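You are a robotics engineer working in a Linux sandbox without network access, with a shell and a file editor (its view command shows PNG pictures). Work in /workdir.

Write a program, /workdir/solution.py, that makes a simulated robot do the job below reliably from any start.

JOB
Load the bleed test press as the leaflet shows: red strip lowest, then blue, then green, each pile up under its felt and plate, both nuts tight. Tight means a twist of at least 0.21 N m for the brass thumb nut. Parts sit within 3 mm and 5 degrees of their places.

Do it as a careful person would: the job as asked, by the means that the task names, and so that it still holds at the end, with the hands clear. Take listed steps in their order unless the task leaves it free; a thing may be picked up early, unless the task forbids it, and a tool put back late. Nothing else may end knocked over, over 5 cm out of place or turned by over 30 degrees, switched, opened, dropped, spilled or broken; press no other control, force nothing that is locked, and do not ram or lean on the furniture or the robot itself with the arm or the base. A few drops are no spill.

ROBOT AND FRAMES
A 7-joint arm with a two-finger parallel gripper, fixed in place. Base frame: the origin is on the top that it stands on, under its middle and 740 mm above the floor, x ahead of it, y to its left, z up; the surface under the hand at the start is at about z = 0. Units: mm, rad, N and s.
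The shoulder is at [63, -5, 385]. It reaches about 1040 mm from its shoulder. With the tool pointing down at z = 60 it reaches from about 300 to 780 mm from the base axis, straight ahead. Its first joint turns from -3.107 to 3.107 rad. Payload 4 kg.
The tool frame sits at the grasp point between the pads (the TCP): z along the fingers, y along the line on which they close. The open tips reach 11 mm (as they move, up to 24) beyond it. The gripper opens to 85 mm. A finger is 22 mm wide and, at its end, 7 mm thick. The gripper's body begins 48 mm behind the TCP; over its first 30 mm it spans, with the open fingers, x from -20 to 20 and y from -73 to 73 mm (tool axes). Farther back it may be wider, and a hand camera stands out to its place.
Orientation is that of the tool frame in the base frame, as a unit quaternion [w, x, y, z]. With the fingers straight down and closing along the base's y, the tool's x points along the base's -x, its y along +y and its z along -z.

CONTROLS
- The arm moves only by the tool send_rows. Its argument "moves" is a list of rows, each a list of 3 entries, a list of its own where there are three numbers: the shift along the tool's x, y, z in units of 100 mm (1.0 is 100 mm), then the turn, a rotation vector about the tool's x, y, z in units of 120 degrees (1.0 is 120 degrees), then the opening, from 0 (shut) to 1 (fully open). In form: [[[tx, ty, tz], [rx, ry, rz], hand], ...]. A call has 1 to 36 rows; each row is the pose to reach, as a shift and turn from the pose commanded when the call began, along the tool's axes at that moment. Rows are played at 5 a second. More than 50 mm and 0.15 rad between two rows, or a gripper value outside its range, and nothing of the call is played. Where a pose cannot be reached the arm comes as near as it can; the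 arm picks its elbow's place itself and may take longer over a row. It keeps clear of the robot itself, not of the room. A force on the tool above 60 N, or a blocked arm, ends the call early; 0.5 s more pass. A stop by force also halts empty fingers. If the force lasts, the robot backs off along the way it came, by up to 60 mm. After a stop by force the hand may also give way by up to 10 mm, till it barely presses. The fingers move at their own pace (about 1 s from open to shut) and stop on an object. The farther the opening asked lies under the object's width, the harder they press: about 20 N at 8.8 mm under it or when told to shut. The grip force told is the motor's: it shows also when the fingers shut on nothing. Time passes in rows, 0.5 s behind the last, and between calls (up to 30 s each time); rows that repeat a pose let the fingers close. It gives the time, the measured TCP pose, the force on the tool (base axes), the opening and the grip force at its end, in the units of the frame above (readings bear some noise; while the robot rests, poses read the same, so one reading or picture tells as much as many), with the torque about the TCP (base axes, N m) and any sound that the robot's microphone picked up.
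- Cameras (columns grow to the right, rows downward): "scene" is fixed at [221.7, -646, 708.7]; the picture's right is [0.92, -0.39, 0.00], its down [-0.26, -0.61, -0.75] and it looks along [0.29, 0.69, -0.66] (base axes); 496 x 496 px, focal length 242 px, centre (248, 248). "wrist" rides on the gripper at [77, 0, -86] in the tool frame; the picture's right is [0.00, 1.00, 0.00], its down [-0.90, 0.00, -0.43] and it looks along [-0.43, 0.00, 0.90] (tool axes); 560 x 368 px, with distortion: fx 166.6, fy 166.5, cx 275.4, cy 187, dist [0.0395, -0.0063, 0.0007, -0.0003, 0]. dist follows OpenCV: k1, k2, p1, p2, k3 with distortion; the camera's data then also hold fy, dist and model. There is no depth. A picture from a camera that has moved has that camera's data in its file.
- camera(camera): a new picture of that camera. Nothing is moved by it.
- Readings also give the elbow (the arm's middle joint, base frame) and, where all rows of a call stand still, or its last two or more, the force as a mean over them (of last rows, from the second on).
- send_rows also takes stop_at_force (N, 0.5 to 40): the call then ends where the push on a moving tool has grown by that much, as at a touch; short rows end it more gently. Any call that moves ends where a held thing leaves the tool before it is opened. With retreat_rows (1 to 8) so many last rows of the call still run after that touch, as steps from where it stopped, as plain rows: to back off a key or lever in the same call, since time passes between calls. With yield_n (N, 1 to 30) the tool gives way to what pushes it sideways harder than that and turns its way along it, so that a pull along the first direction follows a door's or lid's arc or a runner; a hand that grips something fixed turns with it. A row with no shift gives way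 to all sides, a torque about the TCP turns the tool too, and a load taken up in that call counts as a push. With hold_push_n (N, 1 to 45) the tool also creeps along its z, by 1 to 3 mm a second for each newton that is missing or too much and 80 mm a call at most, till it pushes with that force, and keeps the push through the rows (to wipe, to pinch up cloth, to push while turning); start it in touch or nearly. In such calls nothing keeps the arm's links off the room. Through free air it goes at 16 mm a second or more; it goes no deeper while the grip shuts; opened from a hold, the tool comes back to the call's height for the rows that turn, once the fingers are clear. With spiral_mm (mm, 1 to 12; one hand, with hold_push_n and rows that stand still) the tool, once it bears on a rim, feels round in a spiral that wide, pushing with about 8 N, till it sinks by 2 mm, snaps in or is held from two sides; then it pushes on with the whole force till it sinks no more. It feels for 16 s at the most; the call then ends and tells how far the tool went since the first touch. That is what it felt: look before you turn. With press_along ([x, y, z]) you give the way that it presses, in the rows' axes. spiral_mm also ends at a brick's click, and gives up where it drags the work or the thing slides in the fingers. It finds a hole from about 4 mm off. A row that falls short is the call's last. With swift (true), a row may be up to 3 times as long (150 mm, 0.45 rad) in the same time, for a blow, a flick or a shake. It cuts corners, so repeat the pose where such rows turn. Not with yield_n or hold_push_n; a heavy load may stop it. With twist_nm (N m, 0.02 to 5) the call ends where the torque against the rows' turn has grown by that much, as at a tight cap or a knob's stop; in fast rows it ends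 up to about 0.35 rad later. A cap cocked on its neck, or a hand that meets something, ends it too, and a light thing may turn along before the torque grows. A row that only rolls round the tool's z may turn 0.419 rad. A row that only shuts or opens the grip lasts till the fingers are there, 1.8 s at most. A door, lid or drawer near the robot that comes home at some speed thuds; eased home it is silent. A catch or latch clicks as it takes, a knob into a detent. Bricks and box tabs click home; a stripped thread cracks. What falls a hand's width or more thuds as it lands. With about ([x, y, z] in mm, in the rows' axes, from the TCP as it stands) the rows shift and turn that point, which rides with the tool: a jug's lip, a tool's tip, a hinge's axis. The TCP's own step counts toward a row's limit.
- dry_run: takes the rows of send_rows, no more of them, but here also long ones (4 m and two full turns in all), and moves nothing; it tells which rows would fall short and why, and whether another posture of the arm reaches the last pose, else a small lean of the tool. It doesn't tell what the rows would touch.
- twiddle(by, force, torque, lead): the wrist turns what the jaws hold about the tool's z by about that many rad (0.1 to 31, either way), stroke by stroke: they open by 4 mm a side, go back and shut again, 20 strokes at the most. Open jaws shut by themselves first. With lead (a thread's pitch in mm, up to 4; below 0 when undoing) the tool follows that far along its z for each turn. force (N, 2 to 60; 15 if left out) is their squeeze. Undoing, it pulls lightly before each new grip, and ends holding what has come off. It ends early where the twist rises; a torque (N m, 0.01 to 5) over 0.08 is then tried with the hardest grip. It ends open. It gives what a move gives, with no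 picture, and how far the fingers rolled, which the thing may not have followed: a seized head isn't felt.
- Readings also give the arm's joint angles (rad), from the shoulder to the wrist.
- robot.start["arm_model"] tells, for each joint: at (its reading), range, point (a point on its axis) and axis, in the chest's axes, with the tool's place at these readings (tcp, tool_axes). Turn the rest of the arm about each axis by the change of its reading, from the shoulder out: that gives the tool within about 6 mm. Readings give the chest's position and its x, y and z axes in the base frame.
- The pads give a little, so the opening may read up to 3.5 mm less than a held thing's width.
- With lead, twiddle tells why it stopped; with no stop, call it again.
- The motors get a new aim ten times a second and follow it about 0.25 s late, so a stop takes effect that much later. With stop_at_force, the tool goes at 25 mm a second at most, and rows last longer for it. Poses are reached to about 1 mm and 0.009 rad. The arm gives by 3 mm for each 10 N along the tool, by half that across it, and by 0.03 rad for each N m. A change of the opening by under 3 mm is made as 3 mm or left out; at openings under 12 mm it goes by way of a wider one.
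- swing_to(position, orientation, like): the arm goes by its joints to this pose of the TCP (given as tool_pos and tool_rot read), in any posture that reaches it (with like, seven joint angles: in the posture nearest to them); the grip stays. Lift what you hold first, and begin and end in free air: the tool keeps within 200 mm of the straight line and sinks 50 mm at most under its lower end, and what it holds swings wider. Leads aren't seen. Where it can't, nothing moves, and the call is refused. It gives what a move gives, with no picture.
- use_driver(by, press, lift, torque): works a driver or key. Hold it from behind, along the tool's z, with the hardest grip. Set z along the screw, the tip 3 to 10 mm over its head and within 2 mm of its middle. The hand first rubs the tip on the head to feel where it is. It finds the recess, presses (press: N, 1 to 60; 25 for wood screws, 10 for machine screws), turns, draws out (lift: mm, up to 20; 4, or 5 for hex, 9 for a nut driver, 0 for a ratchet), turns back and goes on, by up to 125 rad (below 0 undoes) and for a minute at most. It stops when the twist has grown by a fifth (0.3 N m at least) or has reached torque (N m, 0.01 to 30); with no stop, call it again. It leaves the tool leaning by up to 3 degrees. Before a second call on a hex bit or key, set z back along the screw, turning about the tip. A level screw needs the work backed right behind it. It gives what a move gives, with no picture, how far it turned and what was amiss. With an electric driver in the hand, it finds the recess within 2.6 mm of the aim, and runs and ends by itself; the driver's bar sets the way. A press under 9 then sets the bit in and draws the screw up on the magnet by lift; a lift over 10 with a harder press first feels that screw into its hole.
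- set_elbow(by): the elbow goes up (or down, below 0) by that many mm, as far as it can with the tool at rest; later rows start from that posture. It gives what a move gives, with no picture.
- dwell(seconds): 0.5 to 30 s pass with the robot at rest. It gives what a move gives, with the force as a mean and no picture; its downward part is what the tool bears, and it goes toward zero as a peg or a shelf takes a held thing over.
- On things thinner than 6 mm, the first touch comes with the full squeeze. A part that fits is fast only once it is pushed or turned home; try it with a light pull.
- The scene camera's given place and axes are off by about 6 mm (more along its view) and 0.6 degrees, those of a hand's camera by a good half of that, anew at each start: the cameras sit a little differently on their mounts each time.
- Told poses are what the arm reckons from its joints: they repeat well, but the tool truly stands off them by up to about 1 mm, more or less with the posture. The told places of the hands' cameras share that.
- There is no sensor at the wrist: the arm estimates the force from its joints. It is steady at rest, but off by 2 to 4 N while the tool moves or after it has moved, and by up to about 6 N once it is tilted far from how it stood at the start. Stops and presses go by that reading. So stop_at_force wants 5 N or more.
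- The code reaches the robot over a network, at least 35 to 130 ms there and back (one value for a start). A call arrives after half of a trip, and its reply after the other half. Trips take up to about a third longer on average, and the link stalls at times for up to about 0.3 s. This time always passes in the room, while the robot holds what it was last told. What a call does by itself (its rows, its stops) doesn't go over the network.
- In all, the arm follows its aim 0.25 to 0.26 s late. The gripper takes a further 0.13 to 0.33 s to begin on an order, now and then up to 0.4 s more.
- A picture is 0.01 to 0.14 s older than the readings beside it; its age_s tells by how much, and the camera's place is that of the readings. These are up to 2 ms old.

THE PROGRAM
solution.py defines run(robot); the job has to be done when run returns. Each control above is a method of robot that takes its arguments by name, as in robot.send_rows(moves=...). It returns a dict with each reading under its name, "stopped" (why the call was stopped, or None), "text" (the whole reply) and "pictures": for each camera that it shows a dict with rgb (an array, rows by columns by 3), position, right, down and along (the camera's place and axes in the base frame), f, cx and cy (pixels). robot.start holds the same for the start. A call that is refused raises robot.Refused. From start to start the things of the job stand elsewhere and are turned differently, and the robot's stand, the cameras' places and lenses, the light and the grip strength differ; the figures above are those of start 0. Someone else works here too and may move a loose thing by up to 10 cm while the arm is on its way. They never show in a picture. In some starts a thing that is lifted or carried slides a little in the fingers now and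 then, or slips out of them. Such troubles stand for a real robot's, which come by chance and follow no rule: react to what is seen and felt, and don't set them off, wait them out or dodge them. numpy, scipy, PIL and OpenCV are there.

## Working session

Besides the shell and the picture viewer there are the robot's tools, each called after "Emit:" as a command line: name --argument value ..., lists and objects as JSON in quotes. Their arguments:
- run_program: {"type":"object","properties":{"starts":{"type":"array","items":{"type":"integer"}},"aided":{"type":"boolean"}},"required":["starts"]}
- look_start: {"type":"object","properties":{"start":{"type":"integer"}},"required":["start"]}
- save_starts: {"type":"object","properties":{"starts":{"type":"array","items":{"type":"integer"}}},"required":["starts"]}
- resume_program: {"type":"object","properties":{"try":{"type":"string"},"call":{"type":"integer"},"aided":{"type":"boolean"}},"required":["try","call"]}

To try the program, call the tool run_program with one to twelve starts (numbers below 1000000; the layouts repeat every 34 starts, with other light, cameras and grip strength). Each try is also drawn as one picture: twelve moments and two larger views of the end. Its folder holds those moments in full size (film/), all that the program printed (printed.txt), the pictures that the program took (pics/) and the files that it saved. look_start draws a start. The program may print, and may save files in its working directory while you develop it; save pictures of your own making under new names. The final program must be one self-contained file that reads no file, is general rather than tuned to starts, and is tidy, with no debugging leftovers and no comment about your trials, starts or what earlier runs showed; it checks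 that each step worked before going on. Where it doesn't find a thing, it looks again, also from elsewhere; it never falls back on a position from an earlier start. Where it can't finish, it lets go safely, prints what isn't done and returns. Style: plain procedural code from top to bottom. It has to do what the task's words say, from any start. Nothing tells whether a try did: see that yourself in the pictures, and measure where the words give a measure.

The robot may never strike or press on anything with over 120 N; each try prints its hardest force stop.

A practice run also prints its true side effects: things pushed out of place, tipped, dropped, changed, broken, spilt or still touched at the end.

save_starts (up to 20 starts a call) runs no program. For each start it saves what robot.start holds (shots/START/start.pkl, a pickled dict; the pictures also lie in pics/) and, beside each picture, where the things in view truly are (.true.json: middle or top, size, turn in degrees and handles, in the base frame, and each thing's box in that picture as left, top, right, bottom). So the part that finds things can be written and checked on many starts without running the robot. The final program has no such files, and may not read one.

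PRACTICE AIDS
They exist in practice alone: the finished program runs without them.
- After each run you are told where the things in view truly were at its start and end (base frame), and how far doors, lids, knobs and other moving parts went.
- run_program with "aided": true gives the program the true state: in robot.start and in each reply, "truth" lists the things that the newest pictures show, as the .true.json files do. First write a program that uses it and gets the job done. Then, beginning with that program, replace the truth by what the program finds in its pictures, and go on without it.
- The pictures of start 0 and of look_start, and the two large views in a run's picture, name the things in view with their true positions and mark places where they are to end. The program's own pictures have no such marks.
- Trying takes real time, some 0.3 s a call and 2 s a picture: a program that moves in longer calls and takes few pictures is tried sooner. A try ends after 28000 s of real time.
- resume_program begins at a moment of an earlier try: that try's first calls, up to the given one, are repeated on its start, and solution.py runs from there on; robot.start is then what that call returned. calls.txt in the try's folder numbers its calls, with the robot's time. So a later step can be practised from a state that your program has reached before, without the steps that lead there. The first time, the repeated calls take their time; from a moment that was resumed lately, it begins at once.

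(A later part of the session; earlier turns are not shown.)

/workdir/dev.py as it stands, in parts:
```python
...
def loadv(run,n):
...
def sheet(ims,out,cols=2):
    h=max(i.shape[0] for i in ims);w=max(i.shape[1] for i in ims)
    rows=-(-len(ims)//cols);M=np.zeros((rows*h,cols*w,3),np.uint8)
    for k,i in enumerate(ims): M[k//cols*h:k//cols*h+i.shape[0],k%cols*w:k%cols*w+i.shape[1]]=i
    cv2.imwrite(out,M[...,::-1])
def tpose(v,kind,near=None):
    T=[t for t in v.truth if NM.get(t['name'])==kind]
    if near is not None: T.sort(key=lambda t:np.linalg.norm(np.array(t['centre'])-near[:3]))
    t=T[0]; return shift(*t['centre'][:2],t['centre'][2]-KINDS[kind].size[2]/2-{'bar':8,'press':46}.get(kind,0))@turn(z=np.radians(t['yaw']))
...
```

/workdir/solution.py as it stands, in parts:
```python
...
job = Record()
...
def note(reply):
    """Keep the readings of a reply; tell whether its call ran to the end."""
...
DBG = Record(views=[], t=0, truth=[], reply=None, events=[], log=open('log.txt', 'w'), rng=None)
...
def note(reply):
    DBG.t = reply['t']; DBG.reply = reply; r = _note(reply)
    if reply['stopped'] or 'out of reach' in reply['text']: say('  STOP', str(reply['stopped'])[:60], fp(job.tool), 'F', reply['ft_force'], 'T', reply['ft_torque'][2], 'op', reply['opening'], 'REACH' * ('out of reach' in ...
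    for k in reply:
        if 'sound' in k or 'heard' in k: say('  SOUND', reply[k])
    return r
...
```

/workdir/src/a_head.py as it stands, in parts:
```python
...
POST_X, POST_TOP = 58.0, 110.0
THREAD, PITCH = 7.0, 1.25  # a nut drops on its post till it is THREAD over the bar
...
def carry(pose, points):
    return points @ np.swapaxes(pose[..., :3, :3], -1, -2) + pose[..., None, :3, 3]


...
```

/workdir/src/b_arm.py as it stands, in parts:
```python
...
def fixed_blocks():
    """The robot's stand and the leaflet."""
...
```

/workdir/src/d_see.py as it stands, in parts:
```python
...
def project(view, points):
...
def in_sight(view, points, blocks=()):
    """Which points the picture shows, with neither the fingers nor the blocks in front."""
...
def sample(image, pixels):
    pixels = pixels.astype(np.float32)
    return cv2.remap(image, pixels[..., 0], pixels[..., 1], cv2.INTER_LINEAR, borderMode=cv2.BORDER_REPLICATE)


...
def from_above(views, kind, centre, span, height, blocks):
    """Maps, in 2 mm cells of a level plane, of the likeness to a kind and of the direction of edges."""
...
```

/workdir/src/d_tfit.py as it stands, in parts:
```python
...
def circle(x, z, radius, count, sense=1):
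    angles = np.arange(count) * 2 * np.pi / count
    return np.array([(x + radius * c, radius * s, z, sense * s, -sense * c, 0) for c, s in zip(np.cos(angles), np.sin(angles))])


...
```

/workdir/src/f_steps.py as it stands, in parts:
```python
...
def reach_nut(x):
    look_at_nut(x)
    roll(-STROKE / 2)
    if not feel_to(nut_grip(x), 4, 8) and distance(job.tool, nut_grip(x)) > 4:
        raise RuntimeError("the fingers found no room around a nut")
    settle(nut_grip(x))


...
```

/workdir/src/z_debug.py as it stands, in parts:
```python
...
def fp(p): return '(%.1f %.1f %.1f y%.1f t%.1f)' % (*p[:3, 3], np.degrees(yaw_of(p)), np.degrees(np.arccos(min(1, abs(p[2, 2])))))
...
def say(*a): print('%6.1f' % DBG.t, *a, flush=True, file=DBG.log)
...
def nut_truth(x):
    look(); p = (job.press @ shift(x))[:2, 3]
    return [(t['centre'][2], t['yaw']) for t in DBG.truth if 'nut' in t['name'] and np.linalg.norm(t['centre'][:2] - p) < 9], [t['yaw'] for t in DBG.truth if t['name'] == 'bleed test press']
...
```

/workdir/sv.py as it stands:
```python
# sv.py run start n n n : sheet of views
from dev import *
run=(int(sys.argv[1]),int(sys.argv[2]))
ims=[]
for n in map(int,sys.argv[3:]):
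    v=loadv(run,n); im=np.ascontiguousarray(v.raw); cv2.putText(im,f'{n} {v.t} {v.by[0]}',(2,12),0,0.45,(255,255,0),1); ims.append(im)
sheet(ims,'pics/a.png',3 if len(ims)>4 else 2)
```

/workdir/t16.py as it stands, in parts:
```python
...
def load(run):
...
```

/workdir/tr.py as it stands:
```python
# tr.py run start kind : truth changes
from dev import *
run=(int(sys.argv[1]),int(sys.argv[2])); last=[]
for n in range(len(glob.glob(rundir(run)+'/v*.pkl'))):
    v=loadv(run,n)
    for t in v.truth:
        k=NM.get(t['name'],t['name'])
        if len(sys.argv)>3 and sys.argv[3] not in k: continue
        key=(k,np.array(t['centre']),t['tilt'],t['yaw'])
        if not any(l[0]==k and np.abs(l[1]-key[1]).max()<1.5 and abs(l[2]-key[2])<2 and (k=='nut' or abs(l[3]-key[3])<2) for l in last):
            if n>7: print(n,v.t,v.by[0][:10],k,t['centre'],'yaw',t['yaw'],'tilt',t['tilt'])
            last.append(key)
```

```bash
cd /workdir && cat > mkres.py <<'E'
# mkres.py RUN START VIEW codefile : builds solution.py that resumes with the job state of that view; prints the call number
import sys,pickle,base64,glob,zlib
run,start,n=map(int,sys.argv[1:4]); d=f'/workdir/runs/{run:03d}_start{start}'
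r=pickle.load(open(d+f'/v{n:03d}.pkl','rb'))
calls=[l.split() for l in open(d+'/calls.txt')]
cams=[int(c[0]) for c in calls if c[3]=='camera']
k=cams[n]-1
while calls[k-1][3]=='camera': k-=1
src=''.join(open(f).read() for f in sorted(glob.glob('/workdir/src/[a-z]_*.py')))
src+='\nimport base64\nSTATE=pickle.loads(base64.b64decode(%r))\n'%base64.b64encode(pickle.dumps(r['job'])).decode()
src+='''
def run(robot):
    vars(job).update(STATE); job.robot = robot; note(robot.start); DBG.rng = np.random.default_rng(0)
    try: experiment()
    except Exception: print(traceback.format_exc()[-900:])
    print('t=%d' % DBG.t, *DBG.events)
'''+open(sys.argv[4]).read()
open('/workdir/solution.py','w').write(src)
print('try',f'{run:03d}_start{start}','call',k,r['by'],r['t'])
E
grep -n -E "NUT|look_at_nut" runs/019_start9/log.txt | cut -c1-150; grep -n -E "NUT|look_at_nut" runs/019_start3/log.txt | cut -c1-150; python3 tr.py 19 9 nut | tail -5
```

```text
196: 609.6   fit look_at_nut nut v 60 (488.3 150.5 95.9 y0.1 t0.0) s0.67 m0.67 err[0.3 0.5 z0.9 y0.0] tilt 0
198: 715.5   fit look_at_nut nut v 61 (488.5 150.4 89.7 y0.1 t0.0) s0.69 m0.69 err[0.5 0.4 z0.7 y0.0] tilt 0
200: 728.6 NUT 58.0 0.15 True q3 -0.4 89.6
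213: 767.7   fit look_at_nut nut v 65 (371.9 150.1 95.5 y0.1 t0.0) s0.50 m0.50 err[-0.1 0.1 z0.5 y0.0] tilt 0
215: 870.3   fit look_at_nut nut v 66 (371.6 149.9 89.0 y0.1 t0.0) s0.50 m0.50 err[-0.4 -0.1 z-0.0 y0.0] tilt 0
216: 887.7 NUT -58.0 0.15 False q3 -0.3 88.4
218: 892.8 NUT -58.0 0.15 True q3 -0.3 88.3
220: 899.7   fit look_at_nut nut v 67 (488.1 150.4 89.7 y0.1 t0.0) s0.61 m0.61 err[0.1 0.4 z0.7 y0.0] tilt 0
221: 919.0 NUT 58.0 0.04 False q3 -0.4 89.5
222: 929.4 NUT 58.0 0.04 False q3 -0.4 89.2
223: 940.2 NUT 58.0 0.04 False q3 -0.4 89.0
224: 950.8 NUT 58.0 0.04 False q3 -0.4 88.8
226: 962.2 NUT 58.0 0.04 True q3 -0.4 88.6
227: 974.7 NUT 58.0 0.04 False q3 -0.4 88.4
229: 981.7 NUT 58.0 0.04 True q3 -0.4 88.3
231: 986.1 NUT 58.0 0.04 True q3 -0.4 88.3
233: 993.0   fit look_at_nut nut v 68 (371.7 150.2 87.8 y0.1 t0.0) s0.72 m0.72 err[-0.3 0.2 z-0.2 y0.0] tilt 0
235:1016.2 NUT -58.0 0.04 False q3 -0.3 88.0
236:1028.4 NUT -58.0 0.04 False q3 -0.3 88.0
238:1041.4 NUT -58.0 0.04 True q3 -0.3 88.0
240:1048.0 NUT -58.0 0.04 True q3 -0.3 88.0
242:1054.8   fit look_at_nut nut v 69 (488.2 150.6 88.9 y0.1 t0.0) s0.81 m0.81 err[0.2 0.6 z0.9 y0.0] tilt 0
244:1068.4 NUT 58.0 0.04 True q3 -0.4 88.9
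246:1075.1 NUT 58.0 0.04 True q3 -0.4 88.9
248:1082.7   fit look_at_nut nut v 70 (488.3 150.7 88.6 y0.1 t0.0) s0.81 m0.81 err[0.3 0.7 z0.6 y0.0] tilt 0
203: 687.7   fit look_at_nut nut v 79 (488.7 150.2 96.2 y-0.3 t0.0) s0.61 m0.61 err[0.7 0.2 z1.2 y0.0] tilt 0
205: 792.6   fit look_at_nut nut v 80 (489.0 150.1 90.3 y-0.3 t0.0) s0.75 m0.75 err[1.0 0.1 z1.3 y0.0] tilt 0
207: 808.8 NUT 58.0 0.15 True q3 -0.4 90.1
220: 848.3   fit look_at_nut nut v 84 (372.8 150.6 95.8 y-0.3 t0.0) s0.62 m0.62 err[0.8 0.6 z0.8 y0.0] tilt 0
222: 950.6   fit look_at_nut nut v 85 (372.6 150.2 89.9 y-0.3 t0.0) s0.75 m0.75 err[0.6 0.2 z0.9 y0.0] tilt 0
224: 961.9 NUT -58.0 0.15 True q3 -0.3 89.6
226: 967.8   fit look_at_nut nut v 86 (489.0 150.2 90.0 y-0.3 t0.0) s0.81 m0.81 err[1.0 0.2 z1.0 y0.0] tilt 0
227: 987.6 NUT 58.0 0.04 False q3 -0.4 89.8
228: 999.2 NUT 58.0 0.04 False q3 -0.4 89.5
229:1011.3 NUT 58.0 0.04 False q3 -0.4 89.3
230:1022.0 NUT 58.0 0.04 False q3 -0.4 89.1
231:1038.0 NUT 58.0 0.04 False q3 -0.4 88.8
233:1049.1 NUT 58.0 0.04 True q3 -0.4 88.6
235:1054.4 NUT 58.0 0.04 True q3 -0.4 88.6
237:1061.4   fit look_at_nut nut v 87 (372.7 150.7 89.2 y-0.3 t0.0) s0.72 m0.72 err[0.7 0.7 z0.2 y0.0] tilt 0
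239:1083.7 NUT -58.0 0.04 False q3 -0.3 88.9
240:1098.0 NUT -58.0 0.04 False q3 -0.3 88.7
242:1103.9 NUT -58.0 0.04 True q3 -0.3 88.6
243:1114.5 NUT -58.0 0.04 False q3 -0.3 88.4
245:1119.5 NUT -58.0 0.04 True q3 -0.3 88.4
247:1134.6 NUT -58.0 0.04 True q3 -0.3 88.1
249:1141.3   fit look_at_nut nut v 88 (489.0 150.3 88.1 y-0.3 t0.0) s0.81 m0.81 err[1.0 0.3 z1.1 y0.0] tilt 0
251:1154.6 NUT 58.0 0.04 True q3 -0.4 88.1
253:1161.1 NUT 58.0 0.04 True q3 -0.4 88.1
255:1168.6   fit look_at_nut nut v 89 (489.0 150.4 88.8 y-0.3 t0.0) s0.81 m0.81 err[1.0 0.4 z1.8 y0.0] tilt 0
64 749.1 put_in nut [372.0, 31.0, 140.0] yaw -30.0 tilt 0
65 767.7 look_at_nu nut [372.0, 150.0, 103.0] yaw -29.0 tilt 0
66 870.3 look_at_nu nut [372.0, 150.0, 97.0] yaw -54.0 tilt 0
68 993.0 look_at_nu nut [488.0, 150.0, 95.0] yaw -179.0 tilt 0
69 1054.8 look_at_nu nut [372.0, 150.0, 95.0] yaw -92.0 tilt 0
```

```bash
cd /workdir && cat > x1.py <<'E'
def tail(r):
    t = r['text']; return t[t.index('chest axes'):].split('\n', 1)[-1].replace('\n', ' | ')[:400]
def experiment():
    for x, series in ((POST_X, [(12, 20, 0.1), (12, 20, 0.1), (3, 20, 0.15), (3, 20, 0.2), (3, 20, 0.25), (3, 20, 0.3), (3, 20, 0.35), (3, 20, 0.4), (3, 20, 0.5)]),
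                      (-POST_X, [(12, 40, 0.35), (12, 40, 0.35), (3, 40, 0.35), (3, 60, 0.45), (3, 60, 0.6), (3, 60, 0.8)])):
        reach_nut(x); say('start', nut_truth(x))
        for by_, force, tq in series:
            r = job.robot.twiddle(by=by_, force=force, torque=tq, lead=PITCH); note(r); job.jaws = job.opening
            say('TW', by_, force, tq, fp(job.tool), 'op', job.opening, 'q', job.joints, nut_truth(x), tail(r))
E
python3 mkres.py 19 9 67 x1.py
```

```text
try 019_start9 call 512 ['look_at_nut', 'reach_nut', 'tighten', 'fasten_nuts', 'run', 'run'] 899.7
```

Emit:
resume_program --try "019_start9" --call 512 --aided true

```text
start 9: the program ran to its end; ended at 1301 s after 49 calls; force stops 0; side effects: none; picture: runs/020_start9/film.png
truly, at the start (base frame, mm): red carpet strip middle [641.0, 176.0, 23.0], turned 8.0 degrees; white felt pad middle [775.0, 116.0, 19.0], turned 8.0 degrees; clear press plate middle [207.0, 40.0, 20.0], turned -7.0 degrees; blue carpet strip middle [630.0, 253.0, 23.0], turned 8.0 degrees; white felt pad middle [764.0, 193.0, 19.0], turned 8.0 degrees; clear press plate middle [219.0, 129.0, 20.0], turned -7.0 degrees; green carpet strip middle [652.0, 98.0, 23.0], turned 8.0 degrees; white felt pad middle [753.0, 270.0, 19.0], turned 8.0 degrees; clear press plate middle [230.0, 218.0, 20.0], turned -7.0 degrees; blue pressure bar middle [405.0, 264.0, 13.0], turned 2.0 degrees; brass thumb nut middle [610.0, -93.0, 8.0], turned -30.0 degrees; brass thumb nut middle [440.0, 26.0, 8.0], turned -108.0 degrees; leaflet middle [489.0, 425.0, 133.0], turned -1.0 degrees; plate board middle [219.0, 129.0, 9.0], turned -7.0 degrees; bleed test press middle [430.0, 150.0, 55.0], turned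 0.0 degrees
truly, at the end (base frame, mm): red carpet strip middle [429.0, 150.0, 23.0], turned -1.0 degrees; clear press plate middle [429.0, 151.0, 75.0], turned -1.0 degrees; blue carpet strip middle [429.0, 150.0, 43.0], turned 0.0 degrees; clear press plate middle [429.0, 150.0, 55.0], turned 0.0 degrees; green carpet strip middle [429.0, 150.0, 63.0], turned 0.0 degrees; white felt pad middle [430.0, 150.0, 51.0], turned -1.0 degrees; clear press plate middle [429.0, 150.0, 35.0], turned -1.0 degrees; blue pressure bar middle [429.0, 151.0, 90.0], turned -1.0 degrees; brass thumb nut middle [372.0, 151.0, 95.0], turned -105.0 degrees; brass thumb nut middle [487.0, 150.0, 95.0], turned 162.0 degrees; bleed test press middle [429.0, 150.0, 55.0], turned -1.0 degrees; plate board middle [219.0, 129.0, 9.0], turned -7.0 degrees; leaflet middle [489.0, 425.0, 133.0], turned -1.0 degrees; specimen board middle [703.0, 184.0, 9.0], turned 8.0 degrees
t=1301
```

```bash
cd /workdir; cut -c1-520 runs/020_start9/log.txt
```

```text
 901.8   fit follow_press press v 0 (430.4 150.1 0.0 y0.2 t0.0) s1.00 m1.00 err[0.4 0.1 z0.0 y0.2] tilt 0
 901.8   fit look_at_nut nut v 0 (488.1 150.5 89.8 y0.1 t0.0) s0.56 m0.56 err[0.1 0.5 z0.8 y0.0] tilt 0
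 910.3 start ([(97.0, -143.0)], [0.0])
 949.2   STOP the twist at the wrist rose to the torque asked for (487.7 150.0 122.3 y-23.7 t0.8) F [0.3, -1.8, 1.5] T -0.02 op 62.7  ['<module>', '_run_code']
 949.2 TW 12 20 0.1 (487.7 150.0 122.3 y-23.7 t0.8) op 62.7 q [ 0.4  0.7  0.2  1.8 -0.2  0.6 -0.5] ([(96.0, -151.0)], [0.0]) fingers rolled: 6.336 | strokes: 4 | stopped: the twist at the wrist rose to the torque asked for
 961.5   STOP the twist at the wrist rose to the torque asked for (487.6 150.0 122.4 y-27.7 t0.6) F [0.1, 1.1, 1.1] T 0.17 op 41.7  ['<module>', '_run_code']
 961.5 TW 12 20 0.1 (487.6 150.0 122.4 y-27.7 t0.6) op 41.7 q [ 0.5  0.7  0.2  1.8 -0.2  0.6 -0.6] ([(96.0, -159.0)], [0.0]) fingers rolled: 0.035 | strokes: 2 | stopped: the twist at the wrist rose to the torque asked for
 974.2   STOP the twist at the wrist rose to the torque asked for (487.4 150.2 122.3 y-32.5 t0.5) F [0.3, -2.1, 0.7] T 0.1 op 41.1  ['<module>', '_run_code']
 974.2 TW 3 20 0.15 (487.4 150.2 122.3 y-32.5 t0.5) op 41.1 q [ 0.5  0.7  0.2  1.8 -0.3  0.6 -0.7] ([(95.0, -167.0)], [0.0]) fingers rolled: 0.035 | strokes: 2 | stopped: the twist at the wrist rose to the torque asked for
 986.6   STOP the twist at the wrist rose to the torque asked for (487.5 150.2 122.3 y-35.7 t0.5) F [1.0, -1.3, 0.8] T 0.26 op 41.1  ['<module>', '_run_code']
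 986.6 TW 3 20 0.2 (487.5 150.2 122.3 y-35.7 t0.5) op 41.1 q [ 0.5  0.7  0.2  1.8 -0.3  0.6 -0.7] ([(95.0, -171.0)], [0.0]) fingers rolled: 0.035 | strokes: 2 | stopped: the twist at the wrist rose to the torque asked for
 999.5   STOP the twist at the wrist rose to the torque asked for (488.0 149.8 122.3 y-44.6 t0.5) F [0.0, -1.3, 1.9] T 0.14 op 41.1  ['<module>', '_run_code']
 999.5 TW 3 20 0.25 (488.0 149.8 122.3 y-44.6 t0.5) op 41.1 q [ 0.5  0.7  0.3  1.8 -0.3  0.6 -0.8] ([(95.0, -180.0)], [0.0]) fingers rolled: 0.035 | strokes: 2 | stopped: the twist at the wrist rose to the torque asked for
1011.8   STOP the twist at the wrist rose to the torque asked for (488.1 149.6 122.3 y-55.2 t0.4) F [-0.2, -1.4, 0.9] T 0.14 op 41.7  ['<module>', '_run_code']
1011.8 TW 3 20 0.3 (488.1 149.6 122.3 y-55.2 t0.4) op 41.7 q [ 0.6  0.7  0.3  1.9 -0.4  0.6 -0.9] ([(95.0, 171.0)], [0.0]) fingers rolled: 0.035 | strokes: 2 | stopped: the twist at the wrist rose to the torque asked for
1024.0   STOP the twist at the wrist rose to the torque asked for (487.9 149.9 122.2 y-62.2 t0.4) F [-1.1, -0.2, 0.0] T 0.09 op 41.7  ['<module>', '_run_code']
1024.0 TW 3 20 0.35 (487.9 149.9 122.2 y-62.2 t0.4) op 41.7 q [ 0.6  0.8  0.4  1.9 -0.4  0.6 -1. ] ([(95.0, 166.0)], [0.0]) fingers rolled: 0.035 | strokes: 2 | stopped: the twist at the wrist rose to the torque asked for
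1045.8 TW 3 20 0.4 (487.6 149.5 122.6 y-113.6 t0.4) op 41.7 q [ 0.7  0.8  0.6  1.9 -0.7  0.7 -1.7] ([(95.0, 162.0)], [0.0]) fingers rolled: 3.002 | strokes: 3
1065.7 TW 3 20 0.5 (487.1 150.1 123.3 y-165.5 t0.5) op 42.0 q [ 0.8  0.9  0.8  1.9 -0.8  0.8 -2.5] ([(95.0, 160.0)], [0.0]) fingers rolled: 3.002 | strokes: 2
1077.5   fit follow_press press v 11 (429.6 150.5 0.0 y0.1 t0.0) s0.50 m0.50 err[-0.4 0.5 z0.0 y0.1] tilt 0
1077.5   fit look_at_nut nut v 11 (371.8 150.4 88.5 y0.1 t0.0) s0.62 m0.62 err[-0.2 0.4 z0.5 y0.0] tilt 0
1083.1 start ([(96.0, 103.0)], [0.0])
1108.1   STOP the twist at the wrist rose to the torque asked for (368.5 147.7 119.2 y-142.2 t0.3) F [0.9, -1.7, 0.8] T 0.11 op 42.3  ['<module>', '_run_code']
1108.1 TW 12 40 0.35 (368.5 147.7 119.2 y-142.2 t0.3) op 42.3 q [ 1.   0.7  0.7  2.2 -1.   0.6 -1.9] ([(95.0, -95.0)], [0.0]) fingers rolled: 4.276 | strokes: 3 | stopped: the twist at the wrist rose to the torque asked for
1168.8 TW 12 40 0.35 (371.8 150.8 120.8 y129.6 t0.3) op 41.7 q [ 1.3  1.7  1.9  2.2 -1.5  1.9 -3.1] ([(95.0, -101.0)], [0.0]) fingers rolled: 5.236 | strokes: 8
1221.5 TW 3 40 0.35 (371.4 151.4 121.5 y-116.1 t0.6) op 41.1 q [ 1.2  0.9  1.1  2.2 -1.2  0.8 -1.3] ([(95.0, -103.0)], [0.0]) fingers rolled: 3.002 | strokes: 6
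1244.9 TW 3 60 0.45 (371.9 151.1 122.0 y-168.3 t0.6) op 40.8 q [ 1.1  0.8  1.   2.2 -1.1  0.7 -2.3] ([(95.0, -104.0)], [-1.0]) fingers rolled: 3.002 | strokes: 3
1273.0 TW 3 60 0.6 (372.0 151.4 123.2 y-159.4 t0.6) op 42.0 q [ 1.   0.8  0.9  2.2 -1.1  0.6 -2.2] ([(95.0, -105.0)], [-1.0]) fingers rolled: 3.002 | strokes: 3
1301.0 TW 3 60 0.8 (371.2 151.1 124.3 y-151.2 t0.7) op 41.7 q [ 1.   0.7  0.8  2.2 -1.   0.6 -2.1] ([(95.0, -105.0)], [-1.0]) fingers rolled: 3.002 | strokes: 3
```

```bash
cd /workdir && grep -B9 -A1 -E "PUT .* False|PICK .* False|^.{7}ASKEW" runs/019_start3/log.txt runs/019_start9/log.txt -h | cut -c1-200; grep -h -E "STOP|SPIRAL" runs/019_start[349]/log.txt | grep -v "torque grew" | cut -c1-220; grep -h " hold " runs/019_start[349]/log.txt | cut -c1-150
```

```text
 261.5 PUT felt True
 261.5   fit lies_right felt v 26 (430.5 150.5 49.0 y-0.7 t0.0) s1.00 m1.00 err[0.5 0.5 z-0.0 y-0.7] tilt 0
 261.5 PLAN plate cost 14 lean 20 along -1 side 20 (195.6 112.0 17.0 y4.0 t0.0)
 261.5 PLAN plate cost 18 lean 20 along -1 side 20 (201.6 24.0 17.0 y4.0 t0.0)
 265.1 PLAN plate cost 14 lean 20 along -1 side 20 (195.6 112.0 17.0 y4.0 t0.0)
 267.5   fit locate plate v 27 (194.7 110.8 17.0 y4.3 t0.0) s0.89 m0.89 err[0.7 0.7 z-0.5 y-0.7] tilt 0
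 267.5 PLAN plate cost 14 lean 20 along -1 side 20 (194.7 110.8 17.0 y4.3 t0.0)
 270.8   fit locate plate v 28 (195.1 110.3 17.0 y4.3 t0.0) s0.61 m0.61 err[1.1 0.2 z-0.5 y-0.7] tilt 0
 279.6   STOP stopped in row 6: the held thing left the tool; the commande (222.5 112.0 102.6 y4.2 t19.8) F [0.8, 0.5, -0.5] T 0.16 op 46.5  ['move', 'pick_up']
 279.6 PICK plate False op 46.5 grip 0.0 
 305.1   fit survey_press press v 32 (430.3 150.2 0.0 y-0.4 t0.0) s0.94 m0.94 err[0.3 0.2 z0.0 y-0.4] tilt 0
--
 390.9   fit measure_hold green strip v 42 (429.7 33.1 132.1 y-0.5 t0.3) s1.00 m1.00 err[0.7 0.0 z-0.4 y-0.5] tilt 1
 390.9   hold (429.7 33.0 132.1 y-0.5 t0.3) err[0.7 -0.0 z-0.4 y-0.5] tilt 1 tip -1.3 op 39.9
 390.9   fit follow_press press v 42 (431.1 149.8 0.0 y-0.5 t0.0) s0.88 m0.88 err[1.1 -0.2 z0.0 y-0.5] tilt 0
 404.8 PUT green strip True
 404.8   fit lies_right green strip v 43 (430.5 150.3 58.0 y-1.1 t0.0) s1.00 m1.00 err[0.5 0.3 z0.5 y-0.1] tilt 0
 406.5 PLAN felt cost 0 lean -0 along 0 side 0 (454.6 -199.0 17.0 y0.0 t0.0)
 409.9   fit locate felt v 44 (462.4 -211.2 17.0 y-0.4 t0.0) s0.38 m0.38 err[34.1 -360.0 z-12.0 y-0.4] tilt 0
 409.9 PLAN felt cost 0 lean -0 along 0 side 0 (462.4 -211.2 17.0 y-0.4 t0.0)
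 412.7   fit locate felt v 45 (462.2 -211.0 17.0 y-0.2 t0.0) s0.25 m0.25 err[32.5 -359.9 z-12.0 y-0.2] tilt 0
 414.5 PICK felt False op 55.4 grip 0.1 
 439.4   fit survey_press press v 49 (430.4 150.4 0.0 y-0.3 t0.0) s1.00 m1.00 err[0.4 0.4 z0.0 y-0.3] tilt 0
--
 271.5 PLAN plate cost 12 lean 12 along -0 side 0 (218.9 129.1 17.0 y172.7 t0.0)
 274.4   fit locate plate v 28 (219.0 129.3 17.0 y172.8 t0.0) s0.61 m0.61 err[-0.0 -0.3 z-0.5 y-0.2] tilt 0
 285.9 PICK plate True op 55.9 grip 23.7 tip -7.1
 288.2   fit measure_hold plate v 29 (428.9 31.7 131.7 y-0.3 t0.4) s0.67 m0.67 err[-1.1 0.7 z0.2 y-0.3] tilt 0
 288.2   fit measure_hold plate v 29 (428.8 31.7 131.6 y-0.4 t0.3) s0.67 m0.67 err[-1.2 0.7 z0.1 y-0.4] tilt 0
 288.2   hold (428.8 31.6 131.6 y-0.0 t0.3) err[-1.2 0.6 z0.1 y-0.0] tilt 0 tip -7.1 op 55.9
 288.2   fit follow_press press v 29 (430.3 149.5 0.0 y-0.2 t0.0) s0.75 m0.75 err[0.3 -0.5 z0.0 y-0.2] tilt 0
 288.2   fit askew_top felt v 29 (431.1 148.3 49.0 y-1.2 t0.0) s0.67 m0.67 err[0.1 -0.7 z-0.0 y-1.2] tilt 0
 288.2 TOP ASKEW (431.1 148.3 49.0 y-1.2 t0.0)
 288.2 PUT plate False
 327.1   fit survey_press press v 33 (429.9 150.0 0.0 y0.1 t0.0) s0.94 m0.94 err[-0.1 -0.0 z0.0 y0.1] tilt 0
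 183.1   STOP stopped in row 11: the force on the tool changed by as much  (433.9 150.4 90.4 y-0.5 t7.9) F [1.2, -0.3, 1.0] T 0.04 op 56.1  ['move', 'feel_to']
 279.6   STOP stopped in row 6: the held thing left the tool; the commande (222.5 112.0 102.6 y4.2 t19.8) F [0.8, 0.5, -0.5] T 0.16 op 46.5  ['move', 'pick_up']
 842.1   STOP stopped in row 10: the force on the tool changed by as much  (373.5 150.5 122.1 y-0.3 t0.6) F [1.5, 0.4, 1.8] T 0.1 op 28.1  ['move', 'lower_onto_posts']
1066.5   STOP stopped in row 11: the force on the tool changed by as much  (372.1 150.8 120.2 y108.8 t0.4) F [0.5, -0.5, 2.0] T 0.25 op 35.3  ['move', 'feel_to']
1222.7   STOP the twist at the wrist rose to the torque asked for (488.4 149.6 120.3 y85.1 t0.3) F [0.8, 0.5, 1.2] T 0.25 op 42.2  ['<module>', '_run_code']
 188.9   STOP stopped in row 6: the force on the tool changed by as much a (430.1 150.4 50.4 y-0.1 t0.3) F [1.7, -2.4, 2.8] T 0.28 op 55.9  ['move', 'lower_onto_posts']
 386.6   STOP stopped in row 10: the force on the tool changed by as much  (437.1 149.7 96.8 y-0.0 t16.4) F [1.6, 0.3, 0.4] T 0.27 op 55.9  ['move', 'feel_to']
 388.7   STOP stopped in row 3: the force on the tool changed by as much a (437.1 150.3 96.7 y-0.0 t16.3) F [-1.3, -0.7, 2.9] T 0.21 op 55.9  ['move', 'feel_to']
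 405.1   STOP stopped in row 11: the force on the tool changed by as much  (435.1 149.8 96.7 y-0.1 t16.4) F [0.5, 0.1, 2.4] T 0.26 op 55.9  ['move', 'feel_to']
 407.4   STOP stopped in row 4: the force on the tool changed by as much a (435.3 150.2 96.8 y0.6 t16.3) F [0.7, -1.6, 1.7] T 0.23 op 55.9  ['move', 'feel_to']
 534.2   STOP stopped in row 6: the force on the tool changed by as much a (435.7 150.2 92.2 y-0.2 t20.3) F [2.7, -1.0, 0.1] T 0.33 op 55.9  ['move', 'lower_onto_posts']
 761.6   STOP stopped in row 9: the force on the tool changed by as much a (371.4 150.1 121.1 y0.5 t0.5) F [1.3, -0.3, 2.0] T 0.2 op 28.1  ['move', 'lower_onto_posts']
 998.4   STOP stopped in row 11: the force on the tool changed by as much  (371.8 150.0 120.6 y108.7 t0.2) F [-1.9, 0.1, 3.1] T 0.22 op 34.3  ['move', 'feel_to']
1138.4   STOP the twist at the wrist rose to the torque asked for (488.1 148.8 118.9 y83.7 t0.2) F [1.8, -3.1, -0.4] T -0.01 op 42.8  ['<module>', '_run_code']
  90.3   hold (428.6 32.2 132.1 y-0.1 t0.1) err[0.6 0.2 z-0.4 y-0.1] tilt 0 tip -1.4 op 39.9
 128.8   hold (428.5 32.2 132.2 y-0.3 t0.2) err[0.5 0.2 z-0.8 y-0.3] tilt 0 tip -4.0 op 39.9
 170.3   hold (429.4 31.9 131.7 y-0.5 t0.1) err[0.4 -0.1 z0.2 y-0.5] tilt 0 tip -6.1 op 56.1
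 210.3   hold (431.0 32.1 131.8 y-0.2 t0.1) err[1.0 0.1 z0.3 y-0.2] tilt 0 tip -1.7 op 39.9
 247.4   hold (429.2 32.6 132.3 y-0.5 t0.2) err[0.2 -0.4 z0.3 y-0.5] tilt 1 tip -4.0 op 39.9
 354.0   hold (429.0 32.1 131.6 y-0.3 t0.4) err[1.0 0.1 z0.1 y-0.3] tilt 0 tip -6.6 op 56.1
 390.9   hold (429.7 33.0 132.1 y-0.5 t0.3) err[0.7 -0.0 z-0.4 y-0.5] tilt 1 tip -1.3 op 39.9
 557.0   hold (429.7 32.3 131.9 y-0.5 t0.3) err[0.7 -0.7 z-0.1 y0.5] tilt 0 tip -3.8 op 39.9
 594.8   hold (429.7 32.1 131.9 y-0.2 t0.2) err[0.7 0.1 z0.4 y-0.2] tilt 0 tip -6.7 op 56.1
 630.7   hold (428.8 32.6 132.4 y-0.5 t0.4) err[0.9 -0.4 z0.4 y-0.5] tilt 0 tip 11.7 op 13.9
 668.8   hold (488.1 32.4 131.6 y-0.2 t0.4) err[1.1 0.4 z0.6 y0.0] tilt 1 tip 3.0 op 27.7
 829.7   hold (371.8 33.3 132.2 y-0.2 t0.1) err[0.8 0.3 z0.2 y0.0] tilt 0 tip 2.8 op 28.1
  87.9   hold (318.3 431.4 132.6 y90.0 t0.3) err[0.4 0.7 z0.1 y-0.0] tilt 1 tip -1.0 op 40.0
 130.2   hold (318.0 431.4 132.6 y90.2 t0.3) err[1.4 -0.0 z0.6 y0.2] tilt 1 tip -4.8 op 40.0
 222.6   hold (317.7 429.5 131.9 y90.2 t0.4) err[0.5 0.4 z-0.1 y0.2] tilt 1 tip -4.3 op 40.0
 258.7   hold (317.8 431.6 132.0 y90.2 t0.1) err[0.6 0.2 z0.5 y0.2] tilt 0 tip -6.3 op 55.9
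 298.8   hold (317.9 432.5 131.9 y90.4 t0.3) err[1.4 0.1 z-0.6 y0.4] tilt 0 tip -1.7 op 40.0
 337.5   hold (317.9 430.6 131.8 y90.2 t0.2) err[0.6 0.1 z-0.2 y0.2] tilt 0 tip -3.7 op 40.0
 369.7   hold (317.6 431.4 132.1 y90.2 t0.1) err[1.4 0.4 z0.6 y0.2] tilt 0 tip -6.0 op 55.9
 411.1   hold (318.1 433.0 128.8 y90.3 t0.2) err[0.9 -0.1 z0.3 y0.3] tilt 1 tip 1.9 op 40.0
 451.0   hold (318.6 430.9 127.7 y90.4 t3.7) err[0.1 -0.6 z-1.3 y0.4] tilt 3 tip 0.6 op 40.0
 490.2   hold (317.8 431.9 131.5 y90.1 t0.2) err[1.9 0.2 z-0.0 y0.1] tilt 0 tip -7.2 op 55.9
 587.5   hold (318.3 430.7 131.9 y89.8 t0.5) err[0.8 -0.3 z-0.6 y-0.2] tilt 2 tip -6.7 op 55.9
  90.2   hold (429.2 32.1 132.2 y0.2 t0.2) err[0.1 0.1 z-0.3 y0.2] tilt 1 tip -1.5 op 40.0
 129.2   hold (430.3 32.5 132.2 y0.2 t0.1) err[0.3 0.5 z0.2 y0.2] tilt 0 tip -4.2 op 40.0
 172.4   hold (430.6 32.1 132.0 y0.1 t0.4) err[0.6 0.1 z0.5 y0.1] tilt 0 tip -6.6 op 55.9
 214.4   hold (432.4 31.7 127.0 y-0.0 t0.4) err[0.4 0.8 z-0.5 y-0.0] tilt 1 tip 4.0 op 40.0
 251.9   hold (429.9 32.6 132.2 y-0.1 t0.1) err[-0.1 0.6 z0.2 y-0.1] tilt 0 tip -3.6 op 40.0
 288.2   hold (428.8 31.6 131.6 y-0.0 t0.3) err[-1.2 0.6 z0.1 y-0.0] tilt 0 tip -7.1 op 55.9
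 373.7   hold (428.2 32.1 125.7 y0.1 t0.1) err[-1.8 0.2 z0.2 y0.1] tilt 0 tip -1.4 op 55.9
 392.4   hold (431.8 32.2 132.2 y0.0 t0.2) err[-0.2 0.2 z0.7 y0.0] tilt 0 tip -1.6 op 55.9
 410.9   hold (429.7 32.1 132.1 y0.1 t0.1) err[0.7 0.1 z4.6 y0.1] tilt 3 tip -1.5 op 55.9
 446.3   hold (430.2 32.0 132.0 y0.3 t0.2) err[-0.7 -0.0 z-0.5 y0.3] tilt 1 tip -1.2 op 40.0
 483.8   hold (429.7 31.7 132.8 y0.1 t0.4) err[-0.3 -0.3 z-0.2 y0.1] tilt 0 tip -4.1 op 40.0
 520.1   hold (430.0 32.1 132.4 y-0.2 t0.2) err[-0.0 0.1 z0.9 y-0.2] tilt 0 tip -6.2 op 55.9
 557.1   hold (430.6 31.7 131.6 y-0.1 t0.3) err[0.7 -0.4 z-0.4 y-0.1] tilt 0 tip 11.3 op 13.9
 590.5   hold (488.5 32.4 131.7 y-0.2 t0.1) err[0.5 0.4 z0.7 y0.0] tilt 0 tip 3.6 op 27.2
 749.1   hold (372.1 31.8 132.4 y0.0 t0.2) err[0.2 0.7 z0.4 y0.0] tilt 0 tip 2.3 op 28.1
```

```bash
cd /workdir && awk '$1>340 && $1<432' runs/019_start9/log.txt | grep -v search_near | cut -c1-200; awk '$2>370 && $2<432' runs/019_start9/calls.txt | tr '\n' ';'; grep -h "spot felt" runs/019_start*/log.txt; python3 sv.py 19 9 40 41 42 43
```

```text
 344.8 FOUND plate (220.2 128.9 17.0 y173.3 t0.8) err[-0.2 0.1 z-0.5 y0.3] tilt 0
 344.8   fit askew_top felt v 33 (430.7 149.4 49.0 y-0.2 t0.0) s0.89 m0.89 err[-0.3 0.4 z-0.0 y-0.2] tilt 0
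 350.9 PLAN plate cost 12 lean 16 along -1 side 0 (220.2 128.9 17.0 y173.3 t0.8)
 357.4   fit locate plate v 38 (220.6 128.8 17.0 y173.2 t0.8) s0.64 m0.64 err[-0.5 0.1 z-0.5 y0.2] tilt 0
 357.4 PLAN plate cost 12 lean 16 along -1 side 0 (220.6 128.8 17.0 y173.2 t0.8)
 360.4   fit locate plate v 39 (221.1 129.0 17.0 y173.2 t0.8) s0.50 m0.50 err[-1.1 -0.1 z-0.5 y0.2] tilt 0
 371.2 PICK plate True op 55.9 grip 24.3 tip -7.0
 373.7   fit measure_hold plate v 40 (428.2 32.3 125.7 y-0.1 t0.2) s0.79 m0.79 err[-1.8 0.3 z0.2 y-0.1] tilt 0
 373.7   fit measure_hold plate v 40 (432.2 32.6 131.4 y0.1 t0.1) s0.43 m0.00 err[2.2 0.6 z5.9 y0.1] tilt 0
 373.7   hold (428.2 32.1 125.7 y0.1 t0.1) err[-1.8 0.2 z0.2 y0.1] tilt 0 tip -1.4 op 55.9
 373.7   fit follow_press press v 40 (430.1 149.4 0.0 y-0.2 t0.0) s1.00 m1.00 err[0.1 -0.6 z0.0 y-0.2] tilt 0
 373.7   fit askew_top felt v 40 (431.3 147.9 49.0 y-1.0 t0.0) s0.58 m0.58 err[0.3 -1.0 z-0.0 y-1.0] tilt 0
 373.7 TOP ASKEW (431.3 147.9 49.0 y-1.0 t0.0)
 386.6   STOP stopped in row 10: the force on the tool changed by as much  (437.1 149.7 96.8 y-0.0 t16.4) F [1.6, 0.3, 0.4] T 0.27 op 55.9  ['move', 'feel_to']
 388.7   STOP stopped in row 3: the force on the tool changed by as much a (437.1 150.3 96.7 y-0.0 t16.3) F [-1.3, -0.7, 2.9] T 0.21 op 55.9  ['move', 'feel_to']
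 392.4   fit measure_hold plate v 41 (432.0 32.3 132.4 y0.0 t0.1) s0.61 m0.61 err[-0.1 0.3 z0.9 y0.0] tilt 0
 392.4   fit measure_hold plate v 41 (431.8 32.3 132.2 y0.0 t0.2) s0.61 m0.61 err[-0.2 0.3 z0.7 y0.0] tilt 0
 392.4   hold (431.8 32.2 132.2 y0.0 t0.2) err[-0.2 0.2 z0.7 y0.0] tilt 0 tip -1.6 op 55.9
 392.4   fit follow_press press v 41 (429.9 149.7 0.0 y-0.2 t0.0) s0.75 m0.75 err[-0.1 -0.3 z0.0 y-0.2] tilt 0
 392.4   fit askew_top felt v 41 (431.0 148.4 49.0 y-0.9 t0.0) s0.71 m0.71 err[0.0 -0.6 z-0.0 y-0.9] tilt 0
 405.1   STOP stopped in row 11: the force on the tool changed by as much  (435.1 149.8 96.7 y-0.1 t16.4) F [0.5, 0.1, 2.4] T 0.26 op 55.9  ['move', 'feel_to']
 407.4   STOP stopped in row 4: the force on the tool changed by as much a (435.3 150.2 96.8 y0.6 t16.3) F [0.7, -1.6, 1.7] T 0.23 op 55.9  ['move', 'feel_to']
 410.9   fit measure_hold plate v 42 (430.0 32.1 128.4 y0.1 t3.4) s0.64 m0.64 err[0.9 0.1 z0.9 y0.1] tilt 3
 410.9   fit measure_hold plate v 42 (429.7 31.4 132.1 y0.6 t0.1) s0.46 m0.00 err[0.7 -0.6 z4.6 y0.6] tilt 3
 410.9   hold (429.7 32.1 132.1 y0.1 t0.1) err[0.7 0.1 z4.6 y0.1] tilt 3 tip -1.5 op 55.9
 410.9   fit follow_press press v 42 (430.3 149.6 0.0 y-0.1 t0.0) s1.00 m1.00 err[0.3 -0.4 z0.0 y-0.1] tilt 0
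 410.9   fit askew_top felt v 42 (431.1 148.3 49.0 y-0.9 t0.0) s0.67 m0.67 err[0.1 -0.7 z-0.0 y-0.9] tilt 0
 410.9 TOP ASKEW (431.1 148.3 49.0 y-0.9 t0.0)
 427.2 PUT plate True
 429.3 PLAN green strip cost 0 lean -0 along 0 side 0 (649.0 99.3 17.0 y8.0 t0.0)
 431.4   fit locate green strip v 43 (652.5 99.2 17.0 y8.4 t0.0) s0.81 m0.81 err[0.7 1.1 z-0.5 y0.4] tilt 0
 431.4 PLAN green strip cost 0 lean -0 along 0 side 0 (652.5 99.2 17.0 y8.4 t0.0)
201 371.2 s send_rows;202 373.7 s swing_to;203 373.8 s camera;204 375.8 s send_rows;205 376.8 s send_rows;206 377.6 s send_rows;207 378.4 s send_rows;208 379.2 s send_rows;209 380.0 s send_rows;210 384.0 s send_rows;211 386.6 s send_rows;212 387.4 s send_rows;213 388.7 s send_rows;214 390.8 s send_rows;215 392.4 s swing_to;216 392.5 s camera;217 394.4 s send_rows;218 395.4 s send_rows;219 396.3 s send_rows;220 397.1 s send_rows;221 397.9 s send_rows;222 398.8 s send_rows;223 402.4 s send_rows;224 405.1 s send_rows;225 406.0 s send_rows;226 407.4 s send_rows;227 409.4 s send_rows;228 410.9 s swing_to;229 411.0 s camera;230 412.9 s send_rows;231 414.0 s send_rows;232 414.8 s send_rows;233 418.4 s send_rows;234 421.6 s send_rows;235 423.5 s send_rows;236 426.0 s send_rows;237 427.2 s send_rows;238 429.3 s send_rows;239 431.4 s swing_to;240 431.5 s camera;  44.4   spot felt 0.69(676,293) 0.63(684,371) 0.54(668,217) 0.37(-85,213) 0.36(148,-88) 0.35(556,-90)
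  44.4   spot felt 0.71(748,113) 0.45(752,37) 0.31(454,-198) 0.31(112,-194) 0.26(-29,249) 0.26(670,233)
 495.4   spot felt 0.55(747,195) 0.34(417,321) 0.33(521,-284) 0.30(523,335) 0.30(255,549) 0.26(461,245)
 495.4   spot felt 0.71(745,191) 0.27(259,511) 0.25(473,341) 0.23(51,245) 0.22(343,335) 0.22(545,143)
  44.3   spot felt 0.74(192,746) 0.63(116,728) 0.62(268,762) 0.32(546,730) 0.30(138,132) 0.29(92,610)
  43.5   spot felt 0.76(762,193) 0.58(750,269) 0.55(772,117) 0.34(104,-164) 0.34(522,-266) 0.31(414,219)
```

View /workdir/pics/a.png

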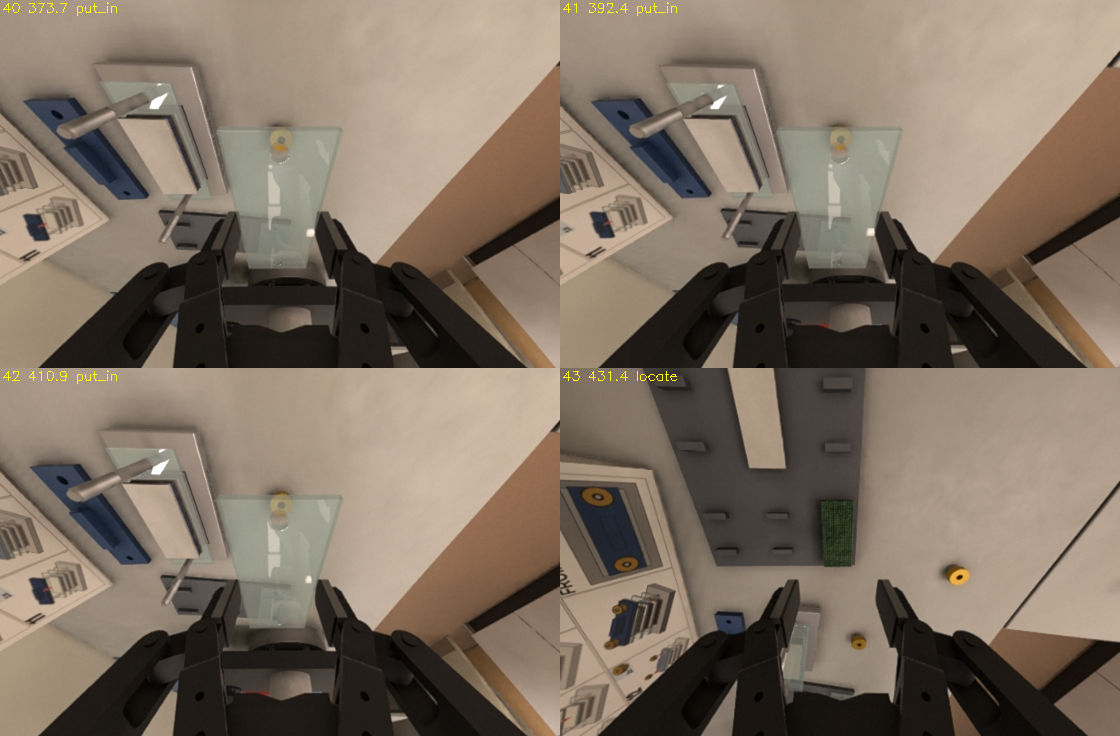

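```bash
cd /workdir && python3 - <<'E'
from dev import *
ims=[]
for run,n in (((19,9),10),((19,9),41),((19,1),14),((19,1),5)):
    v=loadv(run,n); P=tpose(v,'press')
    for x in (58,-58):
        pts=carry(P,np.array([(x,0,z) for z in (18,76,110)],float)); px=project(v,pts)
        if not in_sight(v,pts).all(): continue
        lo=(px.min(0)-14).astype(int); hi=(px.max(0)+14).astype(int); S=6
        im=cv2.resize(np.ascontiguousarray(v.raw[lo[1]:hi[1],lo[0]:hi[0]]),None,fx=S,fy=S,interpolation=cv2.INTER_CUBIC)
        for p in px: cv2.circle(im,tuple(((p-lo+0.5)*S).astype(int)),2,(255,0,0),-1)
        ims.append(im[:500,:700])
sheet(ims[:6],'pics/a.png',2)
E
```

```text
(no output)
```

View /workdir/pics/a.png

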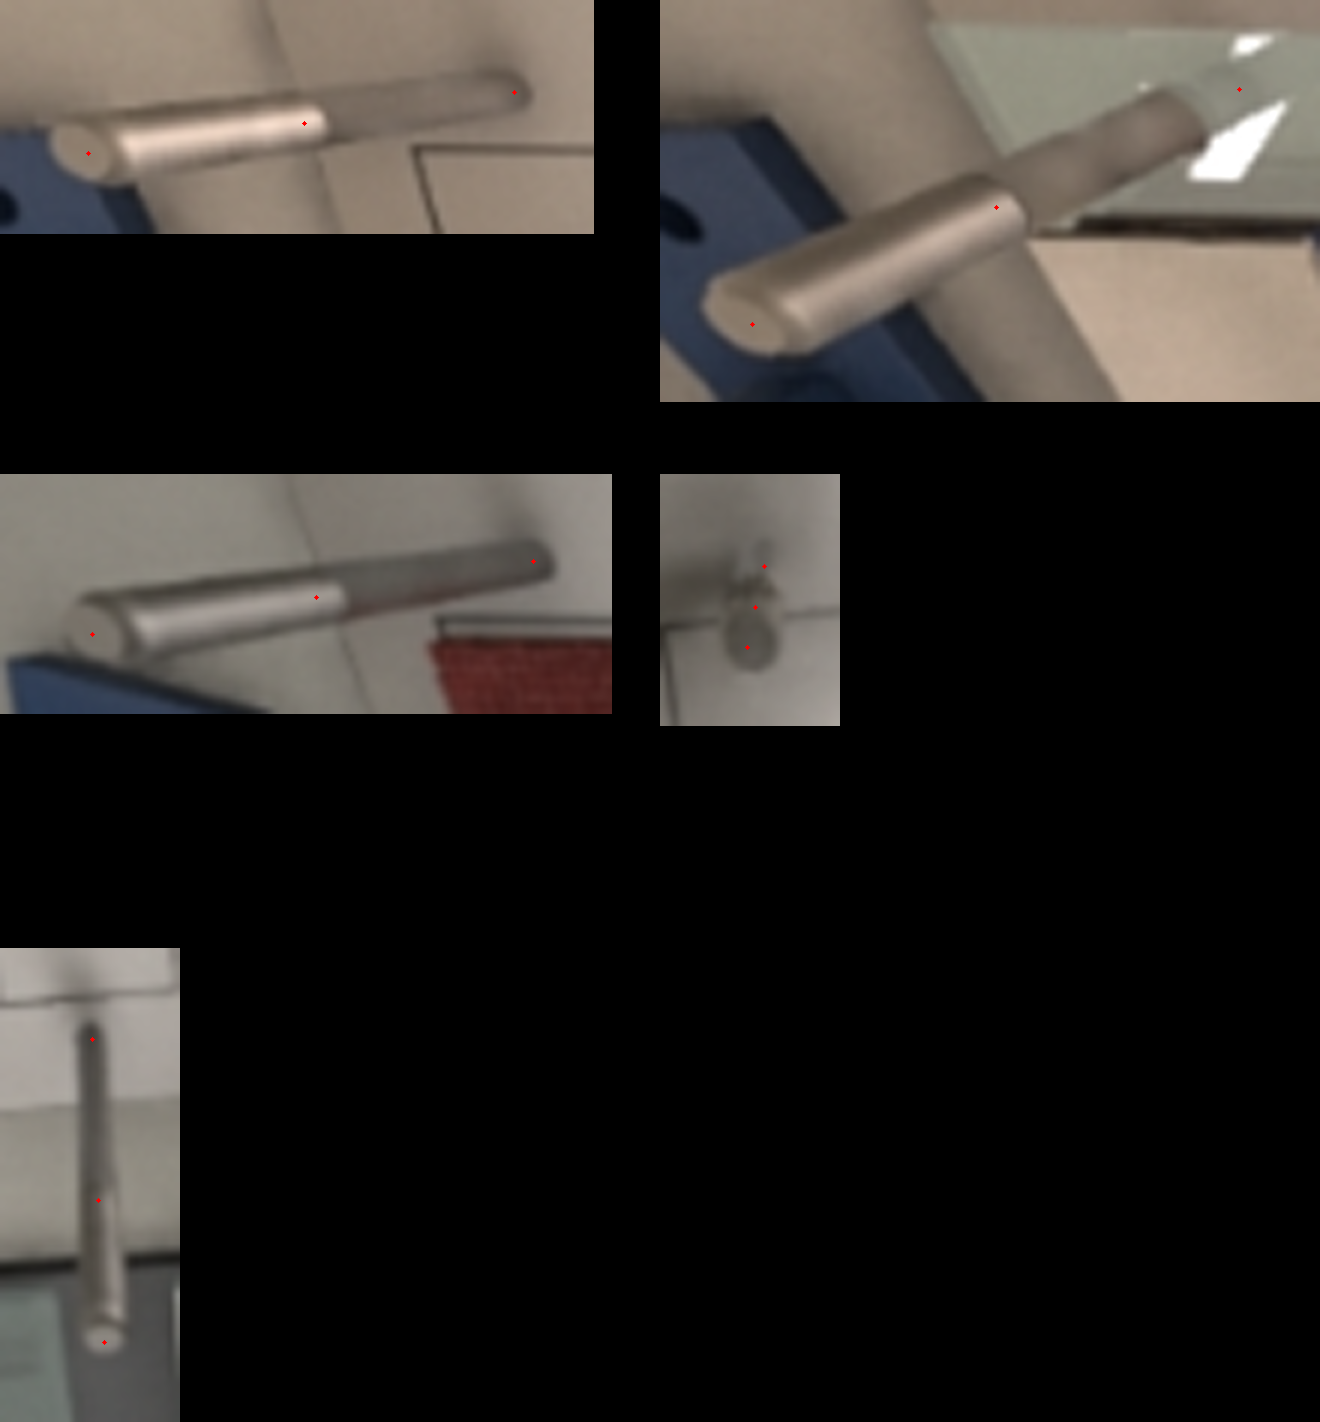

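```bash
cd /workdir && python3 - <<'E'
from dev import *
vs=[loadv((19,3),n) for n in range(8)]; loadv((19,3),8)
pts,maps=from_above(vs,'felt',np.array([690,110,0]),170,21,fixed_blocks())
ims=[np.dstack([cv2.resize((maps[0]*255).astype(np.uint8),(342,342))]*3)]
for v in vs:
    im=sample(np.ascontiguousarray(v.raw),project(v,pts)).copy(); im[~in_sight(v,pts,fixed_blocks())]//=3
    ims.append(cv2.resize(im,(342,342)))
sheet(ims,'pics/a.png',3)
E
```

```text
(no output)
```

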